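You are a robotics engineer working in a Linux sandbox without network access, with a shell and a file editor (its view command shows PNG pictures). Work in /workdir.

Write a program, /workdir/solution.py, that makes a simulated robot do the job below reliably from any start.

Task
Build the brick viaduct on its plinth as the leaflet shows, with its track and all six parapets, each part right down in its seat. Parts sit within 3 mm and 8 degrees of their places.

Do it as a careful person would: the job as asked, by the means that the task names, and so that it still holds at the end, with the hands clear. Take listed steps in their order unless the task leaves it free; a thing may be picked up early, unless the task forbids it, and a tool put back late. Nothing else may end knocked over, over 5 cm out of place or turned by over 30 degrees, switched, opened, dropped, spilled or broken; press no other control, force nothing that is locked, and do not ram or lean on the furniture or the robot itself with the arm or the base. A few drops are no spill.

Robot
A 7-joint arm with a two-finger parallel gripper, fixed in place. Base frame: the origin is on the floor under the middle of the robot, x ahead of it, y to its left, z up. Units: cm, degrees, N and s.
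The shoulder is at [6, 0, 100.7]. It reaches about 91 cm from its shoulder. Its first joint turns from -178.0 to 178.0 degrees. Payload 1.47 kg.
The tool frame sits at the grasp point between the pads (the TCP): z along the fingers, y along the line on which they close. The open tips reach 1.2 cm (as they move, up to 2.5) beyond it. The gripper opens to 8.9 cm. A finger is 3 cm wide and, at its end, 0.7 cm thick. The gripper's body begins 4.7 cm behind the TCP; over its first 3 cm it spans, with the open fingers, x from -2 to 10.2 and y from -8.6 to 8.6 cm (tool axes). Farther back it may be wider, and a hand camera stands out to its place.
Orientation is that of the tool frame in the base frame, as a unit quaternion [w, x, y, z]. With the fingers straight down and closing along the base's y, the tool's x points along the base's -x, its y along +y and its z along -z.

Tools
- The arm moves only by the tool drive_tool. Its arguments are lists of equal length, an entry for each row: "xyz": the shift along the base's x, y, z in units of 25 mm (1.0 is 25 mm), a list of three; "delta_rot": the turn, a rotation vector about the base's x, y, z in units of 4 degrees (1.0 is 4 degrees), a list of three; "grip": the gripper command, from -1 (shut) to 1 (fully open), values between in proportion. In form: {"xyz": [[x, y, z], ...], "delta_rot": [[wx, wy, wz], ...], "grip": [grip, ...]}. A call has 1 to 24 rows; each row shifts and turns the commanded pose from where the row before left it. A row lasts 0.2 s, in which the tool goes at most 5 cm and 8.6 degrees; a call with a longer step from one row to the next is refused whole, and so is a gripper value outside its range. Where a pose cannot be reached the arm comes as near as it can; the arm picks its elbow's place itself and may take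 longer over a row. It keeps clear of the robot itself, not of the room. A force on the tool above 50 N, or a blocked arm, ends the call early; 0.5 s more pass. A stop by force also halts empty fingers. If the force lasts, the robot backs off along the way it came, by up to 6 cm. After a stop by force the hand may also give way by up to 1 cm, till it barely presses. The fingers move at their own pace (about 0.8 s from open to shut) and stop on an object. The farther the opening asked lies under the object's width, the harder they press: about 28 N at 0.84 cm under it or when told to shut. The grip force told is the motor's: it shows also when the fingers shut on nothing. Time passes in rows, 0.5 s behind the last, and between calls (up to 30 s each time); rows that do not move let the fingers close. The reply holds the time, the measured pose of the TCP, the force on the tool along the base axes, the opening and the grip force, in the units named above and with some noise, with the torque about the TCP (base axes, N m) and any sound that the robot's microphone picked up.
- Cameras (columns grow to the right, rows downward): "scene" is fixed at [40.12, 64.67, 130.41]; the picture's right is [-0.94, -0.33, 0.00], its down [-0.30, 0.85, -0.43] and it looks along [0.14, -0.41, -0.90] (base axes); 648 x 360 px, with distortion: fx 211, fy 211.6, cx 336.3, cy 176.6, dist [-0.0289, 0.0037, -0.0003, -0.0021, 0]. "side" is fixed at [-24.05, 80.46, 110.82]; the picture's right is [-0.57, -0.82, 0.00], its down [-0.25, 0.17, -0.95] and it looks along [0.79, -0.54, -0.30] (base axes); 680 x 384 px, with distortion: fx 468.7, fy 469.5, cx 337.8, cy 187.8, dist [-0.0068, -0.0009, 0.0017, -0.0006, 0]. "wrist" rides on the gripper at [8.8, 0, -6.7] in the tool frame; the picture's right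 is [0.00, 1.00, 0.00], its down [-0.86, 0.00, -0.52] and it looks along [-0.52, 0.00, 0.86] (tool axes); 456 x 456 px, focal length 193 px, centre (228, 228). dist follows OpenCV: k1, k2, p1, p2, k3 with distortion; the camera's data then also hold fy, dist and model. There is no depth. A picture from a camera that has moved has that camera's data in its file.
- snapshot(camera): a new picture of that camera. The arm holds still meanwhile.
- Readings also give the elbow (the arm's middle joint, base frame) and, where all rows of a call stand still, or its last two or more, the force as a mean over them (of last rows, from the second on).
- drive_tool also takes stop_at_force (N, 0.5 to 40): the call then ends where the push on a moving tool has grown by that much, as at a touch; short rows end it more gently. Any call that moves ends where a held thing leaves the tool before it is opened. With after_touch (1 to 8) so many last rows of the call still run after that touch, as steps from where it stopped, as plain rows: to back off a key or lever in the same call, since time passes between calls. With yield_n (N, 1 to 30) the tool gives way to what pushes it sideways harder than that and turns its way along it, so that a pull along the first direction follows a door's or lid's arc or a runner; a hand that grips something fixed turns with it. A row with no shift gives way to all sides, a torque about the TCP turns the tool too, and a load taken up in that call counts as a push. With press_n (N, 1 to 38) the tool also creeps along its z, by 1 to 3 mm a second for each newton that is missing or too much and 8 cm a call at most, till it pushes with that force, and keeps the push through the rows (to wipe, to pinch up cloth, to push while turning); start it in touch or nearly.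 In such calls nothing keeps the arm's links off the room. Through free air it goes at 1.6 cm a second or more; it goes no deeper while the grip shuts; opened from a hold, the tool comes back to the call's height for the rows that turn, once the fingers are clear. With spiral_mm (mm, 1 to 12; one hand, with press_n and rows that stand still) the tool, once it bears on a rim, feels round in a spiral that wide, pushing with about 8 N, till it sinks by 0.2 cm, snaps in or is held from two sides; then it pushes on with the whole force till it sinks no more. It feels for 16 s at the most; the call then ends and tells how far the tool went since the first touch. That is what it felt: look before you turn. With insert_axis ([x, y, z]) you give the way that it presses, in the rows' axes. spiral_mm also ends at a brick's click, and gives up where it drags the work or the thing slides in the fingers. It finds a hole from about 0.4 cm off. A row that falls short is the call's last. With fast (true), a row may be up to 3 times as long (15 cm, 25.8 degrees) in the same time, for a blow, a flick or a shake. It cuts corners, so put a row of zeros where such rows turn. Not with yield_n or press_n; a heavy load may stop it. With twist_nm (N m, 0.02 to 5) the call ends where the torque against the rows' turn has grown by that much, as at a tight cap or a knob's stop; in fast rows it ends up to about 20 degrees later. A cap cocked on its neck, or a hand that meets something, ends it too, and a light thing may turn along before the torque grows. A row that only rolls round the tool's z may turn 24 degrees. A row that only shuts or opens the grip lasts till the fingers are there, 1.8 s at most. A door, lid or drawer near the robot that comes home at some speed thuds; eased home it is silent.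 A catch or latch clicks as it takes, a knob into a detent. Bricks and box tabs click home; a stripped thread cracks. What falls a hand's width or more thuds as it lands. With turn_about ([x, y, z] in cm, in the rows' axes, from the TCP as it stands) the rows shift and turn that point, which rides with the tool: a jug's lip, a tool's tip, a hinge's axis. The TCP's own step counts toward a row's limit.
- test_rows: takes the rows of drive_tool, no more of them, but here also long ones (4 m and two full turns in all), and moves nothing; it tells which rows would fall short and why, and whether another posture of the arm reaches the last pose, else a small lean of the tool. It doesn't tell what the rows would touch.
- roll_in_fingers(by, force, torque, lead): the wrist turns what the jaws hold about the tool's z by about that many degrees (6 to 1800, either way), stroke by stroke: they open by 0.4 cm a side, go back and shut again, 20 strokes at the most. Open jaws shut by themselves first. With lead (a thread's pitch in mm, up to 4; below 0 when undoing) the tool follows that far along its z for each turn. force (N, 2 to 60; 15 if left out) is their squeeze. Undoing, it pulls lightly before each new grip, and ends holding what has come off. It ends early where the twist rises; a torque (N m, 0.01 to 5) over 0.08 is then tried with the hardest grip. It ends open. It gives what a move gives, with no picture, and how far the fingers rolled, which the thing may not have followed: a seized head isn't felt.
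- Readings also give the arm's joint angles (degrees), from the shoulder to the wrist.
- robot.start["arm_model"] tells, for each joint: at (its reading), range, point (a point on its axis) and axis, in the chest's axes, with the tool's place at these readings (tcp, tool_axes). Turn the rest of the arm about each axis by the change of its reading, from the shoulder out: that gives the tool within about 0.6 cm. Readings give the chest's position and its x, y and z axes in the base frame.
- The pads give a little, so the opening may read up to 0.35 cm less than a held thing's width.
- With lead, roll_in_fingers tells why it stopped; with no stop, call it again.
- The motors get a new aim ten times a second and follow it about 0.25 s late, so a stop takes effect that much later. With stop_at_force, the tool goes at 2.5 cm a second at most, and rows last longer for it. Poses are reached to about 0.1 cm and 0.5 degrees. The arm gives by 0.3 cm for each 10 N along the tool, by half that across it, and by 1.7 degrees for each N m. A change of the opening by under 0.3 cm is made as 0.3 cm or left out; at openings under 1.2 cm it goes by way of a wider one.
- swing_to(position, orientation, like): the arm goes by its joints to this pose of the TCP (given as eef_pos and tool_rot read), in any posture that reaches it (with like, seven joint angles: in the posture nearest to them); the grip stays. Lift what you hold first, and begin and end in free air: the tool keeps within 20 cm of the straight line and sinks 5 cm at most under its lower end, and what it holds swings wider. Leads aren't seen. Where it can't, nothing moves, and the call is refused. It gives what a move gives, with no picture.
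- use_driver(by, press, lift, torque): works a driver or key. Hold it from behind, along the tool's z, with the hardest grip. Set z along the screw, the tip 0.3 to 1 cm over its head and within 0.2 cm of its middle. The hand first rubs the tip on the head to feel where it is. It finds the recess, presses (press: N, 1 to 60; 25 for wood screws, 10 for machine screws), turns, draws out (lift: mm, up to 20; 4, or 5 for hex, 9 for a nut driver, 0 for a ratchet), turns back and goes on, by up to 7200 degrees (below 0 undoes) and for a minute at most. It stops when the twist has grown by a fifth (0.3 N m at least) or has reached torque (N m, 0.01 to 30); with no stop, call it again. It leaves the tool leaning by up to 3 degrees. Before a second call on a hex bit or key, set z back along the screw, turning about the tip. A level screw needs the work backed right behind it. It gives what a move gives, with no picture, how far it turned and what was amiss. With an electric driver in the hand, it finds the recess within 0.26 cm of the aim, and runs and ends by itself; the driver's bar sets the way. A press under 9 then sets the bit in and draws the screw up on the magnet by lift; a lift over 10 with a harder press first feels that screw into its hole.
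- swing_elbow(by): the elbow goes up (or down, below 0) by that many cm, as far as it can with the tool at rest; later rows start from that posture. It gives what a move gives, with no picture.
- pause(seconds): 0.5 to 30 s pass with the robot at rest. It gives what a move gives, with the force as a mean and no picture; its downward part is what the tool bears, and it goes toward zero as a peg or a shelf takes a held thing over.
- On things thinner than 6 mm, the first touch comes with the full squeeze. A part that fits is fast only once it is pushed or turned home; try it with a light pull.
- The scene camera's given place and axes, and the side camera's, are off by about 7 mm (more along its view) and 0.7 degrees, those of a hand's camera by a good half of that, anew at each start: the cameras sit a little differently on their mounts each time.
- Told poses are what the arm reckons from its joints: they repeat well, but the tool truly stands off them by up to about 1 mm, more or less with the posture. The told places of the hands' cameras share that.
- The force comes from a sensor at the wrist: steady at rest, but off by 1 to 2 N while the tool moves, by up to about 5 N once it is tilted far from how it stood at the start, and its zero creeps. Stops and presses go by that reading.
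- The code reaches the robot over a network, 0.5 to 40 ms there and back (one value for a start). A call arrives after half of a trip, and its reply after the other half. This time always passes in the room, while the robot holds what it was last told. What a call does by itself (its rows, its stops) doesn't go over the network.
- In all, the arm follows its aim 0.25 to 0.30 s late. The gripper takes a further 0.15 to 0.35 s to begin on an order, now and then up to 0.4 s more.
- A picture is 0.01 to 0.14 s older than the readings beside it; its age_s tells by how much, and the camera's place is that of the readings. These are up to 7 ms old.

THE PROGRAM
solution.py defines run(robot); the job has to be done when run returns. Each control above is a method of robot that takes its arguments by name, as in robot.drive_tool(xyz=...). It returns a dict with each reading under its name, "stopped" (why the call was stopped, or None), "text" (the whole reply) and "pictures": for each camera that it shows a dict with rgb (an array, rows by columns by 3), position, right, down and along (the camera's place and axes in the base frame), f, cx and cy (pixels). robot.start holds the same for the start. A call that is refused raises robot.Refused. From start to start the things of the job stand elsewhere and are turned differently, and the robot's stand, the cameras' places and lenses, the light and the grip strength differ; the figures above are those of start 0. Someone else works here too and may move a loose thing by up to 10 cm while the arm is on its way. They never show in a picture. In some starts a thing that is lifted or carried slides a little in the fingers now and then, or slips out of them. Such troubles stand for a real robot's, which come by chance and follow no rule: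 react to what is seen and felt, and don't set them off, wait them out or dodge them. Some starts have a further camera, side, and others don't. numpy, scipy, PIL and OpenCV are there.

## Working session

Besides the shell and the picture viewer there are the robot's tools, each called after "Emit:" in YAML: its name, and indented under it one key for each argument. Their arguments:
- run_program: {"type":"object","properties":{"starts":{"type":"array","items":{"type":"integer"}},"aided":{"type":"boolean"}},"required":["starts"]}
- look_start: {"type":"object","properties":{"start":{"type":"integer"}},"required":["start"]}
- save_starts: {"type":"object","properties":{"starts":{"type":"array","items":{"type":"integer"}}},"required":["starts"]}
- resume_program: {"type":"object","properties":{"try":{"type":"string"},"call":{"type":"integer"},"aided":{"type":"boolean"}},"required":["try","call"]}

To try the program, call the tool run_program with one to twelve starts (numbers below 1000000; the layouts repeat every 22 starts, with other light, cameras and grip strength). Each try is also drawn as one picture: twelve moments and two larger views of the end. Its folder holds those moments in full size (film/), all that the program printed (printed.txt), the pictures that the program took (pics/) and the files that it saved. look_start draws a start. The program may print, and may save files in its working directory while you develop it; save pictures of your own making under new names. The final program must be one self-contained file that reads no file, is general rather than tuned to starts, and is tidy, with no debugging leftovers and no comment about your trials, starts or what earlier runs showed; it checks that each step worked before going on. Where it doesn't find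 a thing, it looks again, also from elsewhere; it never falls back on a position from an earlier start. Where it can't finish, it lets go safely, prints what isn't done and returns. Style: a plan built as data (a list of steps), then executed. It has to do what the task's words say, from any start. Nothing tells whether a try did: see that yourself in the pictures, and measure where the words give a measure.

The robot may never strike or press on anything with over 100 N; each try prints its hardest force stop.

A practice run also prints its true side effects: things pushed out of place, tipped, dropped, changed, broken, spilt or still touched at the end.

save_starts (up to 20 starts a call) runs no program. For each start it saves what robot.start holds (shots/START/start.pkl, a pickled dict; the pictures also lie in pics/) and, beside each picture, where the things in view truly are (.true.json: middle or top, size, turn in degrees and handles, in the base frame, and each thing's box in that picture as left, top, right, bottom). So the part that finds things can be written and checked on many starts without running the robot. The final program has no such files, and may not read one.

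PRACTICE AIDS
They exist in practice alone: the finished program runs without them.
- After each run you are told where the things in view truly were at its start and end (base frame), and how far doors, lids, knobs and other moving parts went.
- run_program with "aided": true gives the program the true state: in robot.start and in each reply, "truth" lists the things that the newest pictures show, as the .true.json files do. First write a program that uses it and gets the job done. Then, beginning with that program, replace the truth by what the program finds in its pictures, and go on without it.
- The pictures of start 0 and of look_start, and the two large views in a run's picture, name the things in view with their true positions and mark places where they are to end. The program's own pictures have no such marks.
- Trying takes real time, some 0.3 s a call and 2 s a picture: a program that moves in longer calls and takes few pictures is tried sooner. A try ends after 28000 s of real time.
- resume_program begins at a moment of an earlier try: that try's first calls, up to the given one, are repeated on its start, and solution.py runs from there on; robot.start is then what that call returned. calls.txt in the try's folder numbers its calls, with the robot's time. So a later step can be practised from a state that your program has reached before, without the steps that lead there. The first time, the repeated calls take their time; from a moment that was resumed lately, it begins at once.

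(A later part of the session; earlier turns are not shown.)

```bash
cd /workdir && wc -l src/*.py && python rr.py 032_start17 843-852 2>&1 | tail -30
```

```text
   133 src/a_geom.py
   169 src/b_kit.py
    36 src/c_hand.py
   242 src/d_view.py
   345 src/e_find.py
   256 src/f_arm.py
   189 src/g_world.py
   503 src/h_plan.py
   434 src/i_build.py
  2307 total
843 swing  t1357 [37.37, 25.17, 93.66] w 8.88 0.0 F [0.8, -0.5, -1.1]  
844 drive d[0.0, 0.0, -4.71] n2 g8.89  t1358 [37.42, 25.15, 88.93] w 8.88 0.1 F [0.8, -0.7, -1.4]  
845 snapshot
846 drive d[0.0, 0.0, 0.0] n1 g0.00  t1368 [37.44, 25.14, 88.98] w 0.0 22.8 F [0.8, -0.6, -1.0]  
847 drive d[0.0, 0.0, 6.52] n3 g0.00  t1369 [37.38, 25.18, 95.51] w 0.0 22.5 F [0.8, -1.0, -1.2]  
848 swing  t1374 [45.26, 25.04, 95.45] w 0.0 23.0 F [0.8, -0.5, -0.7]  
849 drive d[0.0, 0.0, -12.0] n4 g0.00  t1375 [46.05, 25.71, 91.35] w 0.0 22.2 F [-0.7, -0.9, 2.8] stopped in row 4: the force on 
850 drive d[0.0, 0.0, 0.0] n1 g1.20  t1376 [46.13, 25.7, 91.21] w 1.2 0.1 F [0.7, -0.6, -0.9]  
851 drive d[-1.03, -1.07, 3.72] n5 g1.20  t1378 [45.05, 24.6, 94.9] w 1.2 0.0 F [0.8, -0.5, -1.0]  
852 drive d[0.0, 0.0, 0.0] n1 g8.89  t1380 [45.06, 24.61, 94.9] w 8.88 0.2 F [0.8, -0.5, -1.0]  
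```

```bash
cd /workdir && cat src/f_arm.py
```

```text
# ------------------------------------------------------------------------------------- the arm

class Setback(Exception):
    """Something went otherwise than planned; it names the body, if any, that needs a fresh look."""

    def __init__(self, message, body=None):
        super().__init__(message)
        self.body = body


class Arm:
    """The arm's kinematics, with the elbow up and in the arm's plane."""
    DRIVEN = [0, 1, 3, 4, 5, 6]

    def __init__(self, start):
        model, chest = start["arm_model"], frame(np.transpose(start["chest axes"]), start["chest position"])
        self.zero, self.limits = np.array(model["at"]), np.array(model["range"]) + (5, -5)
        self.limits[3] = 42, 158
        self.points, self.axes = apply(chest, np.array(model["point"])), np.array(model["axis"]) @ chest[:3, :3].T
        self.tool = chest @ frame(np.transpose(model["tool_axes"]), model["tcp"])

    def forward(self, angles):
        """The tool's pose, and each joint's place and axis."""
        pose, points, axes = np.eye(4), np.empty((7, 3)), np.empty((7, 3))
        for joint, (point, axis, angle) in enumerate(zip(self.points, self.axes, angles - self.zero)):
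            points[joint], axes[joint] = apply(pose, point), pose[:3, :3] @ axis
            turn = spin(axis, angle)
            turn[:3, 3] = point - turn[:3, :3] @ point
            pose = pose @ turn
        return pose @ self.tool, points, axes

    def solve(self, pose, near=None):
        """Joint angles for the pose, or None."""
        if near is None:
            x, y = (pose[:3, 3] - 25 * pose[:3, 2] - self.points[0])[:2]
            angles = np.array([np.degrees(np.arctan2(y, x)), 10, 0, 100, 0, 70, 0])
            tool, _, axes = self.forward(angles)
            angles[6] = turn_between(aligning(tool[:3, 2], pose[:3, 2]) @ tool, pose) @ pose[:3, 2] * (axes[6] @ tool[:3, 2])
        else:
            angles = np.array(near, float)
        for _ in range(25):
            tool, points, axes = self.forward(angles)
            error = np.r_[pose[:3, 3] - tool[:3, 3], 30 * cv2.Rodrigues(pose[:3, :3] @ tool[:3, :3].T)[0][:, 0]]
            if np.abs(error).max() < 0.03:
                angles[6] = (angles[6] + 180) % 360 - 180 if near is None else angles[6]
                return angles if ((angles > self.limits[:, 0]) & (angles < self.limits[:, 1])).all() else None
            moves = np.hstack([np.cross(axes, tool[:3, 3] - points), 30 * axes])[self.DRIVEN]
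            step = np.degrees(moves @ np.linalg.solve(moves.T @ moves + np.eye(6), error))
            angles[self.DRIVEN] += step * min(1, 25 / np.abs(step).max())
            angles[3] = min(angles[3], self.limits[3, 1] + 1)
            if angles[3] < self.limits[3, 0] - 15:
                break
        return None

    def strain(self, angles):
        """A cost for postures that are nearly stretched, folded or wound up."""
        return max(angles[3] - 145, 55 - angles[3], 20 - abs(angles[5]), abs(angles[6]) - 155, 0) / 15

    def forearm(self, angles):
        _, points, axes = self.forward(angles)
        along = points[4] - points[3]
        pose = frame(np.column_stack([np.cross(axes[3], unit(along)), axes[3], unit(along)]), points[3])
        return solids(np.array([[(-5.5, -7, 0), (5.5, 7, np.linalg.norm(along) + 5)]]), pose)

    def rise(self, pose, angles, height):
        """Poses and angles on a way straight up to that height, drawn in where the reach ends."""
        way = [(pose, angles)]
        while pose[2, 3] < height - 0.5:
            inward = unit((self.points[0] - pose[:3, 3]) * (1, 1, 0))
            for pull in (0, 0.7, 1.5, 3, -1.5):
                above = shift(pull * inward + min(3, height - pose[2, 3]) * Z) @ pose
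                if (solved := self.solve(above, angles)) is not None:
                    break
            else:
                break
            pose, angles = above, solved
            way.append((pose, angles))
        return way


def between(start, end, step=1.0):
    """Poses along the straight way from one pose to another, ends included."""
    move, turn = end[:3, 3] - start[:3, 3], turn_between(start, end)
    count = int(np.ceil(max(np.linalg.norm(move) / step, np.linalg.norm(turn) / 8, 1e-3)))
    return [shift(share * move) @ about(start[:3, 3], spin(turn, share)) @ start for share in np.linspace(0, 1, count + 1)]


class Hand:
    """Moves the hand, and keeps the commanded pose and what is held (as a body in the tool frame)."""

    def __init__(self, robot):
        self.robot, self.arm, self.reading = robot, Arm(robot.start), robot.start
        self.aim, self.order, self.held = self.pose, OPEN, None

    @property
    def pose(self):
        return pose_of(self.reading)

    @property
    def angles(self):
        return np.array(self.reading["joint angles"])

    @property
    def load(self):
        return self.held.at(self.pose @ self.held.pose)

    def solids(self, poses):
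        rows = solids(hand_boxes(self.reading["width"]), poses)
        return rows if self.held is None else np.concatenate([rows, solids(self.held.shape.boxes, poses @ self.held.pose)])

    def _note(self, reading):
        self.reading = reading
        let_slip = reading["width"] < self.order + 0.2 or "left the tool" in (reading["stopped"] or "")
        if self.held is not None and let_slip:
            lost, self.held = self.load, None
            raise Setback(f"the {lost.kind} has left the fingers", lost)

    def _rows(self, rows, **options):
        return self.robot.drive_tool(xyz=[list(move / 2.5) for move, _ in rows],
                                     delta_rot=[list(turn / 4) for _, turn in rows],
                                     grip=[2 * self.order / OPEN - 1] * len(rows), **options)

    def drive(self, *goals, step=4.0, touch=None):
        """Goes straight from pose to pose. With touch, it ends at that force, and tells whether it did."""
        way = [self.aim]
        for goal in goals:
            way += between(way[-1], goal, step)[1:]
        for first in range(0, len(way) - 1, 24):
            leg = way[first:first + 25]
            reading = self._rows([(b[:3, 3] - a[:3, 3], turn_between(a, b)) for a, b in itertools.pairwise(leg)],
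                                 **({"stop_at_force": touch} if touch else {}))
            self.aim, reached = leg[-1], pose_of(reading)
            if touch and reading["stopped"]:
                along = unit(leg[-1][:3, 3] - leg[0][:3, 3])
                self.aim = shift(along * (along @ (reached - self.aim)[:3, 3])) @ self.aim
            elif reading["stopped"] or np.linalg.norm((reached - self.aim)[:3, 3]) > 1:
                self.aim = reached
                self._note(reading)
                raise Setback("the hand fell short")
            self._note(reading)
            if reading["stopped"]:
                return True
        return False

    def nudge(self, *offset, **options):
        return self.drive(shift(*offset) @ self.aim, **options)

    def sink_to(self, level, beyond=0.4):
        """Sinks till it touches, gently near the level where that is due; tells how much higher it was."""
        for stop, step in ((level + 1.0, 0.3), (level - beyond, 0.12)):
            if self.aim[2, 3] > stop + 0.1 and self.nudge(0, 0, stop - self.aim[2, 3], step=step, touch=2.5):
                return self.pose[2, 3] - level
        return -np.inf

    def feel(self, obstacles, beyond=0.4):
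        """Sinks onto the obstacles; tells how much higher they are than thought."""
        return self.sink_to(self.aim[2, 3] - free_fall(self.solids(self.aim), obstacles, 60), beyond)

    def wipe(self, move, force):
        """Slides along while it presses down with that force, and lifts off; tells how far it came."""
        start, count = self.pose, int(np.ceil(np.linalg.norm(move) / 0.5))
        for done in range(0, count, 24):
            if self._rows([(move / count, np.zeros(3))] * min(count - done, 24),
                          press_n=force, insert_axis=[0, 0, -1], stop_at_force=15)["stopped"]:
                break
        self.reading = self._rows([(2.5 * Z, np.zeros(3))] * 2)
        self.aim = self.pose
        return (self.aim - start)[:3, 3] * (1, 1, 0)

    def centre_on(self, goal):
        """Goes to a pose and takes out what the arm has missed it by."""
        self.drive(goal, step=2.0)
        miss = (goal - self.pose)[:3, 3]
        if np.linalg.norm(miss[:2]) > 0.06:
            self.nudge(miss)

    def grip(self, opening):
        opening, self.held = float(np.clip(opening, 0, OPEN)), None
        if opening != self.order:
            self.order = opening
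            self.reading = self._rows([(np.zeros(3), np.zeros(3))])

    def spread(self, opening, obstacles):
        """Sets the opening, after rising as far as the fingers need to have room for that."""
        swept = hand_boxes(*sorted((opening, self.reading["width"]), reverse=True))
        way = [pose for pose, _ in self.arm.rise(self.aim, self.angles, self.aim[2, 3] + 24)]
        tight = [index for index, pose in enumerate(way) if clearance(solids(swept, pose), obstacles, 0.7) < 0.6]
        if tight and opening != self.order:
            self.drive(*way[1:tight[-1] + 2], step=3.5)
        self.grip(opening)

    def _swing(self, arc):
        """Swings by the joints along an arc of poses and angles: at one go, else in halves, else by rows."""
        goal, angles = arc[-1]
        x, y, z, w = Rotation.from_matrix(goal[:3, :3]).as_quat()
        try:
            reading = self.robot.swing_to(position=list(goal[:3, 3]), orientation=[w, x, y, z], like=list(angles))
        except self.robot.Refused:
            if len(arc) > 3:
                self._swing(arc[:len(arc) // 2])
                self._swing(arc[len(arc) // 2:])
            else:
                self.drive(*(pose for pose, _ in arc), step=3.5)
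            return
        self.aim = pose_of(reading) if reading["stopped"] else goal
        self._note(reading)
        if reading["stopped"]:
            raise Setback("a swing was stopped")

    def travel(self, goal, obstacles):
        """Swings to a pose, rising first and sinking last no more than the obstacles need."""
        if (final := self.arm.solve(goal)) is None:
            raise Setback("a pose is out of reach")
        lowest = min(self.aim[2, 3], goal[2, 3])
        for height in lowest + np.arange(0, 37, 4):
            up, down = self.arm.rise(self.aim, self.angles, height), self.arm.rise(goal, final, height)
            start, end = up[-1][1], down[-1][1]
            count = int(np.abs(end - start).max() / 4) + 3
            arc = [(self.arm.forward(angles)[0], angles) for angles in np.linspace(start, end, count)[:-1]] + down[-1:]
            if clearance(self.solids(np.array([pose for pose, _ in arc])), obstacles) > (2.0 if count > 8 else 1.2):
                self.drive(*(pose for pose, _ in up[1:]), step=3.5)
                self._swing(arc[1:])
                self._descend([pose for pose, _ in down[-2::-1]])
                return
        raise Setback("there is no free way")

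    def _descend(self, way):
        """Comes down by these poses; with a load the last two gently, as it may have slid or dropped."""
        gentle = way[-2:] if self.held is not None else []
        self.drive(*way[:len(way) - len(gentle)], step=3.5)
        if self.drive(*gentle, step=0.5, touch=6):
            raise Setback(f"the {self.held.kind} has met something on its way down", self.load)

    def look(self, mount):
        return wrist_view(self.robot.snapshot(camera="wrist")["pictures"]["wrist"], self.reading, mount)

    def viewpoint(self, target, eye, obstacles):
        """The handiest tool pose that has the camera near the eye and the target clear of the fingers."""
        inward = unit((self.arm.points[0] - eye) * (1, 1, 0))
        for offset in (0, 3 * inward, -4 * inward, 6 * inward + 2 * Z, 5 * Z, 10 * inward + 3 * Z, 15 * inward + 3 * Z):
            options = []
            for heading, tilt in itertools.product(range(0, 360, 20), (0, 12, 24, 36, 48)):
                turn = spin(Z, heading) @ spin(X, 180) @ spin(Y, tilt)
                pose = shift(eye + offset - apply(turn, CAMERA_MOUNT[:3, 3])) @ turn
                x, y, z = apply(invert(pose @ CAMERA_MOUNT), target)
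                aside, below = np.degrees(np.arctan2((x, y), z))
                if abs(aside) < 22 and -30 < below < 2:
                    roll = np.linalg.norm(turn_between(self.aim, pose))
                    options.append((abs(aside) / 15 + abs(below + 12) / 15 + tilt / 40 + roll / 70, pose))
            for _, pose in sorted(options, key=lambda option: option[0]):
                if clearance(self.solids(pose), obstacles) > 2.2 and (angles := self.arm.solve(pose)) is not None:
                    if self.arm.strain(angles) < 0.8:
                        return pose
        return None
```

```bash
cd /workdir && cat src/h_plan.py
```

```text
# ------------------------------------------------------------------------------ choosing a grasp

Grasp = namedtuple("Grasp", "pose width square cost")
Transfer = namedtuple("Transfer", "body grasp opening goal seats cost")
Drag = namedtuple("Drag", "body tool move")
Push = namedtuple("Push", "body tool move")
STAND_OFF, LIFT = 4.0, 1.5
WIDEST = 7.5


def quarter_turns(kind, up):
    """The axes of a part that can come to point up instead of this one, by a quarter turn in the fingers."""
    return [sign * np.cross(axis, up) for axis in np.eye(3)[SHAPES[kind].size < WIDEST] if axis @ up == 0
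            for sign in (1, -1)]


@functools.cache
def turns_to_upright(kind, *up):
    reached, turns = [np.array(up)], 0
    while not any(direction[2] == 1 for direction in reached):
        reached, turns = [after for before in reached for after in quarter_turns(kind, before)], turns + 1
    return turns


def up_axis(body, leave_out=None):
    """The part's own axis, with its sign, that points up the most."""
    up = body.pose[2, :3] * (np.arange(3) != leave_out)
    return np.sign(up) * (np.arange(3) == np.abs(up).argmax())


def pad_contact(shape, tool):
    """Where the pads of a tool at this pose in the part's frame meet it: ends along y, area and middle."""
    points, _, _, area = shape.fine_skin
    x, y, z = apply(invert(tool), points).T
    under = (np.abs(x) < 1.3) & (z < 0) & (z > -2.8)
    if under.sum() < 10:
        return 0.0, 0.0, 0.0, shape.middle
    low, high = y[under].min(), y[under].max()
    sides = under & (y < low + 0.06), under & (y > high - 0.06)
    return low, high, area * min(side.sum() for side in sides), sum(points[side].mean(0) for side in sides) / 2


def grasps_along(shape, axis, up, approach, closing, offsets):
    """Grasps across one axis, over the face that looks along up, at several places and depths."""
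    across = np.eye(3)[axis]
    along, sideways = np.cross(across, up), np.cross(closing, approach)
    height, length = shape.size @ np.abs(up), shape.size @ np.abs(along)
    skew = np.degrees(np.arccos(min(abs(closing @ across), 1)))
    deepest = height - min(0.2, 0.25 * height)
    depths = (0.65, 0.85, 1.1, 1.5) if height < 3 else (1.4, 2.2, 3.2, 4.2)
    for offset, depth in itertools.product(offsets, np.unique(np.minimum(depths, deepest))):
        tip = shape.middle + up * (height / 2 - depth + 1.5 * abs(sideways @ up))
        tip += along * (offset * length + (approach @ along) * min(1.2, depth / 2))
        tool = frame(np.column_stack([sideways, closing, approach]), tip)
        low, high, area, middle = pad_contact(shape, tool)
        if area > 0.08 if skew < 1 else np.ptp(pad_contact(shape, tool @ shift(0, 0, -0.15))[:2]) > 0.95 * shape.size[axis]:
            tool = tool @ shift(0, (low + high) / 2, -tip_reach(min(high - low, OPEN)))
            cost = 0.35 * abs((middle - shape.middle) @ along) + 0.7 * (axis != 1)
            cost += 0.8 / depth + (0.7 / np.sqrt(area) if skew < 1 else 1 + (skew / 18) ** 2 + 5 * (height < 1))
            yield from (Grasp(tool @ spin(Z, side), high - low, skew < 1, cost) for side in (0, 180))


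def skew_turns(across, outward):
    """Tool orientations that lean away from the robot: straight outward, or about a level closing line near across."""
    for tilt, roll in itertools.product((0, 7, 15, 25, 35, 45), range(0, 180, 12)):
        yield spin(np.cross(outward, Z), tilt) @ spin(Z, roll) @ spin(X, 180)
    for yaw, tilt in itertools.product((-26, -14, 14, 26), (-32, -20, 20, 32)):
        turn = spin(Z, np.degrees(np.arctan2(across[1], across[0])) + 90 + yaw) @ spin(X, 180) @ spin(Y, tilt)
        if turn[:3, 2] @ outward > 0.1:
            yield turn


def grasps_of(body, outward=None):
    """Ways to hold a part, as tool poses in its frame.

    Square grasps lie flat on two faces. Given the way out from the robot, skew ones are added,
    which keep the tool upright or lean it outward whichever way the part lies.
    """
    grasps = []
    for axis in np.flatnonzero(body.shape.size < WIDEST):
        across = np.eye(3)[axis]
        for quarter, tilt in itertools.product(range(0, 360, 90), (0, 10, -10, 20, -20, 32, -32, 44, -44)):
            up = apply(spin(across, quarter), np.roll(across, 1)).round()
            approach = apply(spin(across, tilt), -up)
            if abs(body.pose[2, axis]) < 0.72 and body.pose[2, :3] @ approach < -0.3:
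                grasps += grasps_along(body.shape, axis, up, approach, across, (0, 0.18, -0.18, 0.33, -0.33))
        for turn in skew_turns(body.pose[:3, axis], outward) if outward is not None else ():
            _, closing, approach = (invert(body.pose) @ turn)[:3, :3].T
            if 0.66 < abs(closing[axis]) < 0.995:
                grasps += grasps_along(body.shape, axis, up_axis(body, axis), approach, closing, (0, 0.25, -0.25))
    return grasps


def slant_cost(tool):
    return (tilt_of(-tool[:3, 2]) / 35) ** 2


def way_in(tool):
    """Poses that the hand passes on its way to a grasp and away from it."""
    way = [tool @ shift(0, 0, -back) for back in (0, STAND_OFF / 2, STAND_OFF)]
    return np.array(way + [shift(0, 0, rise) @ pose for pose in (way[0], way[-1]) for rise in (3, 7, 12, 17)])


def landed(tool, body):
    """The pose at which the shut fingers come down on a part from near this one, or None if they miss it."""
    tool, own = shift(0, 0, 1) @ tool, body.solids()
    fall = free_fall(solids(finger_boxes(0)[:2] * (0.8, 0.6, 1), tool), own, 2.0)
    return shift(0, 0, -free_fall(solids(finger_boxes(0)[:2], tool), own, 2.0)) @ tool if fall < 2.0 else None


def rights(transfer):
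    """Whether a transfer brings its part nearer to upright."""
    before, after = (up_axis(transfer.body.at(pose)) for pose in (transfer.body.pose, transfer.goal))
    return turns_to_upright(transfer.body.kind, *after) < turns_to_upright(transfer.body.kind, *before)


class Planner:
    """Chooses how to take a part and where to put it: in its seat if it can, else nearer to that."""

    def __init__(self, world, heeds_loose=True):
        self.world, self.arm, self.heeds_loose = world, world.hand.arm, heeds_loose
        self.failed, self.unreached = [], []

    def obstacles(self, body):
        return self.world.obstacles(without=[body] if self.heeds_loose else self.world.loose)

    def bearing(self, pose):
        return unit((pose[:3, 3] - self.arm.points[0]) * (1, 1, 0))

    def reach(self, point):
        return np.linalg.norm((point - self.arm.points[0])[:2])

    def failures_at(self, body):
        return [pose for pose in self.failed if np.linalg.norm(pose[:3, 3] - body.middle) < body.shape.size.max() / 2 + 2]

    def forget(self, body):
        here = self.failures_at(body)
        self.failed = [pose for pose in self.failed if not any(pose is other for other in here)]

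    def reach_cost(self, tool, obstacles, lift):
        """The cost of a pose and of the ways to it and from it, or None."""
        angles = self.arm.solve(tool)
        if angles is None or any(self.arm.solve(pose, angles) is None
                                 for pose in (tool @ shift(0, 0, -STAND_OFF), shift(0, 0, lift) @ tool)):
            return None
        top = self.arm.rise(tool, angles, max(tool[2, 3], self.world.site[2, 3] + 18) + 6)[-1][0]
        if clearance(self.arm.forearm(angles), obstacles) < 1 or clearance(solids(hand_boxes(3), top), obstacles) < 2:
            return None
        return self.arm.strain(angles)

    def room(self, tool, width, obstacles, sides):
        """The widest of the openings that leaves the hand room on its way in, and a cost for tightness."""
        if clearance(solids(hand_boxes(max(width + 2 * sides[-1], 1.3), width), tool), obstacles, 0.2) < 0.1:
            return None, None
        way = way_in(tool)
        for side in sides:
            opening = max(width + 2 * side, 1.3)
            gap = clearance(solids(hand_boxes(opening, width), way), obstacles, 0.5)
            if gap > 0.1 and opening < OPEN:
                return opening, 1.5 * (0.5 - gap) + 0.8 * (sides[0] - side)
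        return None, None

    def is_under_cover(self, body):
        """Whether a part that lies on the ground would catch on an arch or a deck if it were lifted."""
        cover = [other.solids() for other in self.world.seated.values() if other.kind in ("arch", "deck")]
        if not cover or self.world.is_aloft(body):
            return False
        now, lifted = (clearance(solids(body.shape.boxes, [shift(0, 0, rise) @ body.pose for rise in rises]),
                                 np.concatenate(cover), 0.3) for rises in ([0], range(1, 14)))
        return lifted < now - 0.15

    def way_out(self, body, grasp, obstacles):
        """The level move that takes a part, once it is lifted a little, out from under the viaduct, or None."""
        if not self.is_under_cover(body):
            return np.zeros(3)
        carried = np.concatenate([body.solids(), solids(hand_boxes(grasp.width), body.pose @ grasp.pose)])
        for line, sign in itertools.product((unit(length_of(body) * (1, 1, 0)), self.world.site[:3, 1]), (-1, 1)):
            for move in np.outer(np.arange(1, 15), sign * line):
                rows, moved = carried.copy(), body.at(shift(move + LIFT * Z) @ body.pose)
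                rows[:, 0] += move + LIFT * Z
                if clearance(rows, obstacles, 0.2) < 0.1 or self.arm.solve(moved.pose @ grasp.pose) is None:
                    break
                if not self.is_under_cover(moved.at(shift(-sign * line) @ moved.pose)):
                    return move
        return None

    def picks(self, body, grasps, obstacles, extra_cost=lambda grasp: 0):
        """The grasps that can be had on the part as it lies, cheapest first, with opening and cost."""
        own, covered, beyond_reach = body.solids(), self.is_under_cover(body), set()
        may_graze = body.kind == "parapet" and self.world.is_aloft(body)
        costs = [grasp.cost + slant_cost(body.pose @ grasp.pose) + extra_cost(grasp) for grasp in grasps]
        for index in np.argsort(costs):
            if np.isinf(costs[index]):
                return
            grasp = grasps[index]
            tool = body.pose @ grasp.pose
            if (spot := tuple(np.round(np.r_[tool[:3, 3] / 0.7, 10 * tool[:3, :2].ravel()]))) in beyond_reach:
                continue
            opening, tightness = self.room(tool, grasp.width, obstacles, (0.9, 0.6, 0.35))
            if not opening and may_graze and grasp.square:
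                opening, tightness = self.room(shift(0, 0, 0.2) @ tool, grasp.width, obstacles, (0.6, 0.35))[0], 2.0
            if not opening or clearance(solids(hand_boxes(grasp.width + 0.4 if grasp.square else opening), tool), own) < 0.1:
                continue
            if (strain := self.reach_cost(tool, obstacles, 5)) is None:
                beyond_reach.add(spot)
            elif not covered or self.way_out(body, grasp, obstacles) is not None:
                again = sum(abs(tool[:3, 1] @ pose[:3, 1]) ** 4 * (1 + (np.abs(tool - pose).max() < 0.6)) / 2
                            for pose in self.failures_at(body))
                yield grasp, opening, costs[index], tightness + strain + 2.5 * again

    def to_seat(self, body, seat, proud):
        """The best transfer of a part into its seat, where it may be let go that much proud."""
        obstacles, best = self.obstacles(body), None
        goals = [way.pose for way in body.at(seat).ways_round()]

        def at_seat(grasp):
            tool = seat @ grasp.pose
            return slant_cost(tool) if grasp.square and tilt_of(-tool[:3, 2]) < 40 else np.inf

        for grasp, opening, base, extra in self.picks(body, grasps_of(body), obstacles, at_seat):
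            if best and base > best.cost:
                break
            for goal in goals:
                tool = shift(0, 0, proud) @ goal @ grasp.pose
                release, tightness = self.room(tool, grasp.width, obstacles, (0.4,))
                if release and (strain := self.reach_cost(tool, obstacles, 7)) is not None:
                    roll = np.linalg.norm(turn_between(body.pose, goal)) / 400
                    if not best or base + extra + tightness + strain + roll < best.cost:
                        best = Transfer(body, grasp, opening, goal, True, base + extra + tightness + strain + roll)
        return best

    def to_channel(self, body, seat):
        """For a track in its channel: a push on its end if it lies flat, else a grasp that lines it up as it shuts."""
        goal = min(body.at(seat).ways_round(), key=body.distance)
        off = invert(goal.pose) @ body.pose
        x, y, z = apply(off, body.shape.middle) - body.shape.middle
        if body.kind != "track" or off[2, 2] < 0.95 or abs(off[1, 0]) > 0.14 or max(abs(x) / 4, abs(y), abs(z)) > 1:
            return None
        (length, width, _), obstacles = body.shape.size, self.obstacles(body)
        turns = sorted((goal.pose @ spin(X, 180) @ spin(Z, side) for side in (0, 180)),
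                       key=lambda turn: np.linalg.norm(turn_between(self.world.hand.aim, turn)))
        along = goal.pose[:3, 0] * np.sign(x)
        if abs(x) > 0.15 and body.distance(goal.at(goal.pose @ shift(x, 0, 0))) < 0.3:
            for turn in turns:
                tool = shift((abs(x) + length / 2 + 2.0) * along + (0.2 + tip_reach(0)) * Z) @ turn
                move = -(abs(x) + 0.55) * along
                if self.can_sink(self.world.obstacles(), tool) and self.can_slide(obstacles, tool, move):
                    return Push(body, tool, move)
        for turn in turns:
            tool = shift(abs(x) * along + (0.37 + tip_reach(width)) * Z) @ turn
            opening = self.room(tool, width, obstacles, (abs(y) + 0.8,))[0]
            if opening and self.reach_cost(tool, obstacles, 5) is not None:
                return Transfer(body, Grasp(invert(body.pose) @ tool, width, True, 0), opening, goal.pose, True, 0)
        return None

    def free_spots(self, body, avoid=()):
        """Roomy places on the board at a handy reach, clear of the points to avoid."""
        obstacles, spots = self.obstacles(body)[len(SURROUNDINGS):], []
        for x, y in itertools.product(range(-39, 40, 3), np.arange(-17, 9, 2.5)):
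            place = self.world.site @ shift(x, y, 0)
            gaps = [clearance(solids(np.array([[(-0.1, -0.1, low), (0.1, 0.1, 15)]]), place), obstacles, enough)
                    for low, enough in ((0.1, 8), (3, 14))]
            if gaps[0] > 3 and all(np.linalg.norm((place[:3, 3] - point)[:2]) > 15 for point in avoid):
                rim = max(6 - min(BOARD_X[1] - abs(x), y - BOARD_Y[0], BOARD_Y[1] - y), 0)
                way = np.linalg.norm(place[:3, 3] - body.middle)
                spots.append((abs(self.reach(place[:3, 3]) - 52) / 4 - sum(gaps) + way / 40 + 2 * rim, place))
        chosen = []
        for _, place in sorted(spots, key=lambda spot: spot[0]):
            if len(chosen) < 12 and all(np.linalg.norm((place - other)[:3, 3]) > 5.5 for other in chosen):
                chosen.append(place)
        return chosen

    def rests(self, body, grasp):
        """The ways to stand a part held so, cheapest first; one that is not nearer to upright is dear."""
        now = turns_to_upright(body.kind, *up_axis(body))
        hand = apply(grasp.pose, box_corners(hand_boxes(grasp.width + 1.2, grasp.width))) - body.shape.middle
        ways = [(9 * (now > 0) + 1.5, frame(body.pose[:3, :3]))]
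        for up in np.vstack([np.eye(3), -np.eye(3)]):
            better = turns_to_upright(body.kind, *up) < max(now, 1)
            if ((better or 0.9 < up @ body.pose[2, :3] < 0.999) and up @ grasp.pose[:3, 2] < -0.25
                    and (hand @ up).min() > 0.1 - body.shape.size @ np.abs(up) / 2):
                ways.append((0 if better else 10, aligning(up, Z)))
        return sorted(((cost + 0.6 * slant_cost(turn @ grasp.pose), turn) for cost, turn in ways), key=lambda way: way[0])

    def can_go_on(self, body, obstacles):
        """Whether a part that is stood so is upright, or can be taken for its next quarter turn."""
        up = up_axis(body)
        now = turns_to_upright(body.kind, *up)
        for after in quarter_turns(body.kind, up):
            across = np.cross(up, after)
            if turns_to_upright(body.kind, *after) < now:
                tip = body.shape.middle + (up + after) * (body.shape.size / 2 - 0.3)
                tool = body.pose @ frame(np.column_stack([unit(up - after), across, -unit(up + after)]), tip)
                width = body.shape.size @ np.abs(across)
                for pose in (tool @ spin(Z, side) @ shift(0, 0, -tip_reach(width)) for side in (0, 180)):
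                    if self.room(pose, width, obstacles, (0.6,))[0] and self.reach_cost(pose, obstacles, 5) is not None:
                        return True
        return now == 0

    def overhang(self, body):
        """How far a thin part that stands on its end would reach past the board's long edges if it fell over."""
        thin, height = body.shape.size.argmin(), body.shape.size @ np.abs(up_axis(body))
        if height < 10 * body.shape.size[thin]:
            return 0
        ends = apply(invert(self.world.site), body.middle + np.outer((-1, 1), 1.3 * height * body.pose[:3, thin]))
        return max(BOARD_Y[0] - ends[:, 1].min(), ends[:, 1].max() - BOARD_Y[1], 0)

    def place_for(self, body, grasp, spots, limit=np.inf):
        """The cost and the pose of the best place on the board for a part held so, or None."""
        obstacles, best = self.obstacles(body), None
        for (base, turn), (rank, spot), yaw in itertools.product(
                self.rests(body, grasp), enumerate(spots), range(0, 360, 30)):
            if base + 0.2 * rank > limit - 0.3:
                continue
            stood = body.at(spot @ spin(Z, yaw) @ turn @ shift(-body.shape.middle))
            stood = stood.at(shift(0, 0, spot[2, 3] - stood.bottom) @ stood.pose)
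            if self.elbow_room(stood, obstacles) < 1.5:
                continue
            tool = stood.pose @ grasp.pose
            release, tightness = self.room(tool, grasp.width, obstacles, (0.6,))
            if release and (strain := self.reach_cost(tool, obstacles, 4)) is not None:
                cost = base + 0.2 * rank + tightness + strain + 0.5 * abs(self.bearing(tool) @ tool[:3, 1])
                cost += self.overhang(stood)
                if cost < limit:
                    cost += 4 * (not self.can_go_on(stood, obstacles)) + 0.3 * RANDOM.random()
                if cost < limit:
                    limit, best = cost, (cost, stood.pose)
        return best

    def to_board(self, body, avoid=()):
        """The best transfer to a free place on the board."""
        spots, best, tried = self.free_spots(body, avoid), None, Counter()
        for grasp, opening, base, extra in self.picks(body, grasps_of(body, self.bearing(body.pose)), self.obstacles(body),
                                                      lambda grasp: self.rests(body, grasp)[0][0]):
            if (best and base > best.cost - 0.5) or tried.total() > 30:
                break
            if tried[turn := tuple(grasp.pose[:3, :3].round(1).ravel())] < 2:
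                tried[turn] += 1
                taking = base + extra - self.rests(body, grasp)[0][0]
                if place := self.place_for(body, grasp, spots, best.cost - taking if best else np.inf):
                    best = Transfer(body, grasp, opening, place[1], False, taking + place[0])
        return best

    def laid_flat(self, body):
        """The part set flat on the board or on the table, or None if it would lie across an edge."""
        x, y, _ = apply(invert(self.world.site) @ body.pose, box_corners(body.shape.hull)).T
        on_board = (np.abs(x) < BOARD_X[1]) & (y > BOARD_Y[0]) & (y < BOARD_Y[1])
        if on_board.any() != on_board.all() or y.min() < TABLE_FRONT + 0.8 or np.abs(x).max() > 54:
            return None
        return levelled(body, self.world.site[2, 3] - BOARD_THICKNESS * (not on_board.all()))

    def elbow_room(self, body, obstacles):
        """How much free ground a part would have round it if it lay flat where it is, up to 4 cm."""
        if (flat := self.laid_flat(body)) is None:
            return -np.inf
        on_board = flat.bottom > self.world.site[2, 3] - 0.1
        return clearance(flat.hull(), np.delete(obstacles, [0, 1] if on_board else [1], 0), 4) - 3 * (not on_board)

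    def pushers(self, point, length):
        """Poses of the shut hand with its lowest spot at the point, square to a length; upright ones first."""
        tips = box_corners(finger_boxes(0)[:2]).reshape(-1, 3)
        heading = np.degrees(np.arctan2(length[1], length[0]))
        leans = [np.eye(4)] + [spin(apply(spin(Z, heading + way), X), tilt)
                               for tilt in (10, 18, 27, 38) for way in range(0, 360, 90)]
        for lean, roll in itertools.product(leans, (0, 180, 90, 270)):
            turn = lean @ spin(Z, heading + roll) @ spin(X, 180)
            points = apply(turn, tips)
            yield shift(point - points[points[:, 2] < points[:, 2].min() + 0.2].mean(0)) @ turn

    def can_push(self, obstacles, *poses):
        return (clearance(solids(hand_boxes(0), poses), obstacles, 0.1) > 0.05
                and self.reach_cost(poses[-1], obstacles, 4) is not None)

    def can_sink(self, obstacles, tool):
        return (not any(np.abs(tool - pose).max() < 0.3 for pose in self.unreached)
                and self.can_push(obstacles, *(shift(0, 0, rise) @ tool for rise in (18, 13, 8, 3, 0))))

    def can_slide(self, obstacles, tool, move):
        return self.can_push(obstacles, *between(tool, shift(move) @ tool, 2.0))

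    @staticmethod
    def free_moves(body, line, obstacles):
        """The moves along a line, up to the first that takes the part into something."""
        def gap(move):
            return clearance(body.at(shift(move + 0.2 * Z) @ body.pose).hull(), obstacles, 0.0)

        jammed = gap(0 * Z) - 0.05
        return itertools.takewhile(lambda move: gap(move) > jammed, line)

    def slides(self, body, obstacles):
        """The straight moves that are open to a part and better its place, the best first."""
        def cost(move):
            moved = body.at(shift(move) @ body.pose)
            room = self.elbow_room(moved, obstacles) + clearance(moved.hull(), self.world.leaflet.solids(), 4)
            return 0.3 * max(self.reach(moved.middle) - 64, 0) - room

        options, now = [], cost(0 * Z)
        for heading in range(0, 360, 15):
            direction = apply(spin(Z, heading), self.world.site[:3, 0])
            for move in self.free_moves(body, np.outer(np.arange(1.5, 38, 1.5), direction), obstacles):
                if cost(move) < now - 0.3:
                    options.append((cost(move) + 0.06 * np.linalg.norm(move) + 0.3 * RANDOM.random(), move))
        moves = []
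        for _, move in sorted(options, key=lambda option: option[0]):
            if len(moves) < 16 and all(np.linalg.norm(move - other) > 2 for other in moves):
                moves.append(move)
        return moves

    def to_shove(self, body):
        """A push from behind the upper end of a part that leans lengthwise, to make it drop flat."""
        length = length_of(body)
        if abs(unit(length)[2]) < 0.07:
            return None
        length *= -np.sign(length[2])
        ahead, obstacles = unit(length * (1, 1, 0)), self.world.obstacles()
        corners = apply(body.pose, box_corners(body.shape.hull))
        end = corners[(corners - body.middle) @ length < 0]
        for back in (1.5, 2.3):
            for tool in self.pushers(np.r_[end[:, :2].mean(0), end[:, 2].min() + 0.35] - back * ahead, length):
                move = (back + 2) * ahead
                if self.can_sink(obstacles, tool) and self.can_slide(self.obstacles(body), tool, move):
                    return Drag(body, tool, move)
        return None

    def budges(self, body, obstacles):
        """The short moves that are open to a part on top of the viaduct; one toward the deck's edge comes first."""
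        x, y, _ = apply(invert(self.world.site), body.middle)
        along, outward = self.world.site[:3, 0], self.world.site[:3, 1] * np.sign(y)
        lines = [np.outer((0.45, 0.9, 1.35)[:1 + 2 * (abs(y) < 1.2)], outward), np.outer((0.45, 0.9, 1.35), -outward)]
        lines += [np.outer(np.arange(1.5, 11 - sign * x, 1.5), sign * along) for sign in (1, -1)]
        return [move for line in lines for move in self.free_moves(body, line, obstacles)]

    def to_drag(self, body):
        """A drag with the shut hand that takes a hemmed-in part to where it can be grasped, or nearer to that."""
        aloft = self.world.is_aloft(body)
        if aloft and body.kind != "parapet":
            return None
        if not aloft and (shove := self.to_shove(body)):
            return shove
        obstacles, length, fallback = self.obstacles(body), length_of(body), None
        top = body.middle + Z * (body.shape.size @ np.abs(up_axis(body))) / 2
        for sides in ((0,), (1.5, -1.5), (2.7, -2.7)):
            spots = [top + along * length + side * unit(np.cross(length, Z))
                     for side in sides for along in (0, 0.35, -0.35)]
            tools = [landed(tool, body) for spot in spots for tool in self.pushers(spot, length)]
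            if tools := [tool for tool in tools if tool is not None and self.can_sink(obstacles, tool)]:
                break
        grasps = grasps_of(body if aloft else levelled(body, 0))
        for move in (self.budges if aloft else self.slides)(body, obstacles) if tools else ():
            moved = body.at(shift(move) @ body.pose)
            if (tool := next((tool for tool in tools if self.can_slide(obstacles, tool, move)), None)) is not None:
                if any(self.picks(moved if aloft else self.laid_flat(moved), grasps, obstacles)):
                    return Drag(body, tool, move)
                fallback = fallback or Drag(body, tool, move)
        return fallback

    def aside(self, body, avoid):
        """A move that takes a part out of the way."""
        return self.to_board(body, avoid) or self.to_drag(body)

    def unblock(self, body, seat, proud, liftable):
        """A move for a loose neighbour that is in the way of the transfer that the part needs, or None."""
        alone = Planner(self.world, heeds_loose=False)
        wish = alone.to_seat(body, seat, proud) or alone.to_board(body)
        if wish is None or (liftable and not wish.seats and not rights(wish)):
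            return None
        ways = [way_in(pose @ wish.grasp.pose) for pose in [body.pose] * (not (liftable and wish.seats)) + [wish.goal] * wish.seats]
        swept = solids(hand_boxes(wish.opening, wish.grasp.width), np.concatenate(ways))
        for other in sorted(self.world.loose, key=lambda other: clearance(swept, other.hull())):
            if other is not body and clearance(swept, other.hull()) < 0.2:
                if move := self.aside(other, [body.middle, seat[:3, 3]]):
                    return move
        return None

    def easiest(self, kind, seat, proud):
        """The loose part of that kind to take next."""
        def effort(body):
            if self.world.is_aloft(body) and len(self.failures_at(body)) < 10:
                return 0
            direct = self.to_seat(body, seat, proud)
            return direct.cost if direct else 20 + self.reach(body.middle) + 30 * len(self.failures_at(body))
        return min((body for body in self.world.loose if body.kind == kind), key=effort)

    def choose(self, body, seat, proud):
        """Straight into the seat; else a stop on the board, a neighbour out of the way, or a drag."""
        failures = len(self.failures_at(body))
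        may_drag = not self.world.is_at_viaduct(body) or (self.world.is_aloft(body) and abs(body.pose[2, 2]) < 0.5)
        if drag := failures % 4 == 3 and may_drag and self.to_drag(body):
            self.failed.append(drag.tool)
            return drag
        direct, lining_up = self.to_seat(body, seat, proud), self.to_channel(body, seat)
        if lining_up and (not direct or failures % 2):
            return lining_up
        if direct and direct.cost < 6 + 6 * self.world.is_aloft(body):
            return direct
        staged = self.to_board(body)
        if direct:
            return staged if staged and staged.cost + 4 < direct.cost else direct
        if staged and rights(staged):
            return staged
        return self.unblock(body, seat, proud, staged is not None) or staged or self.to_drag(body)
```

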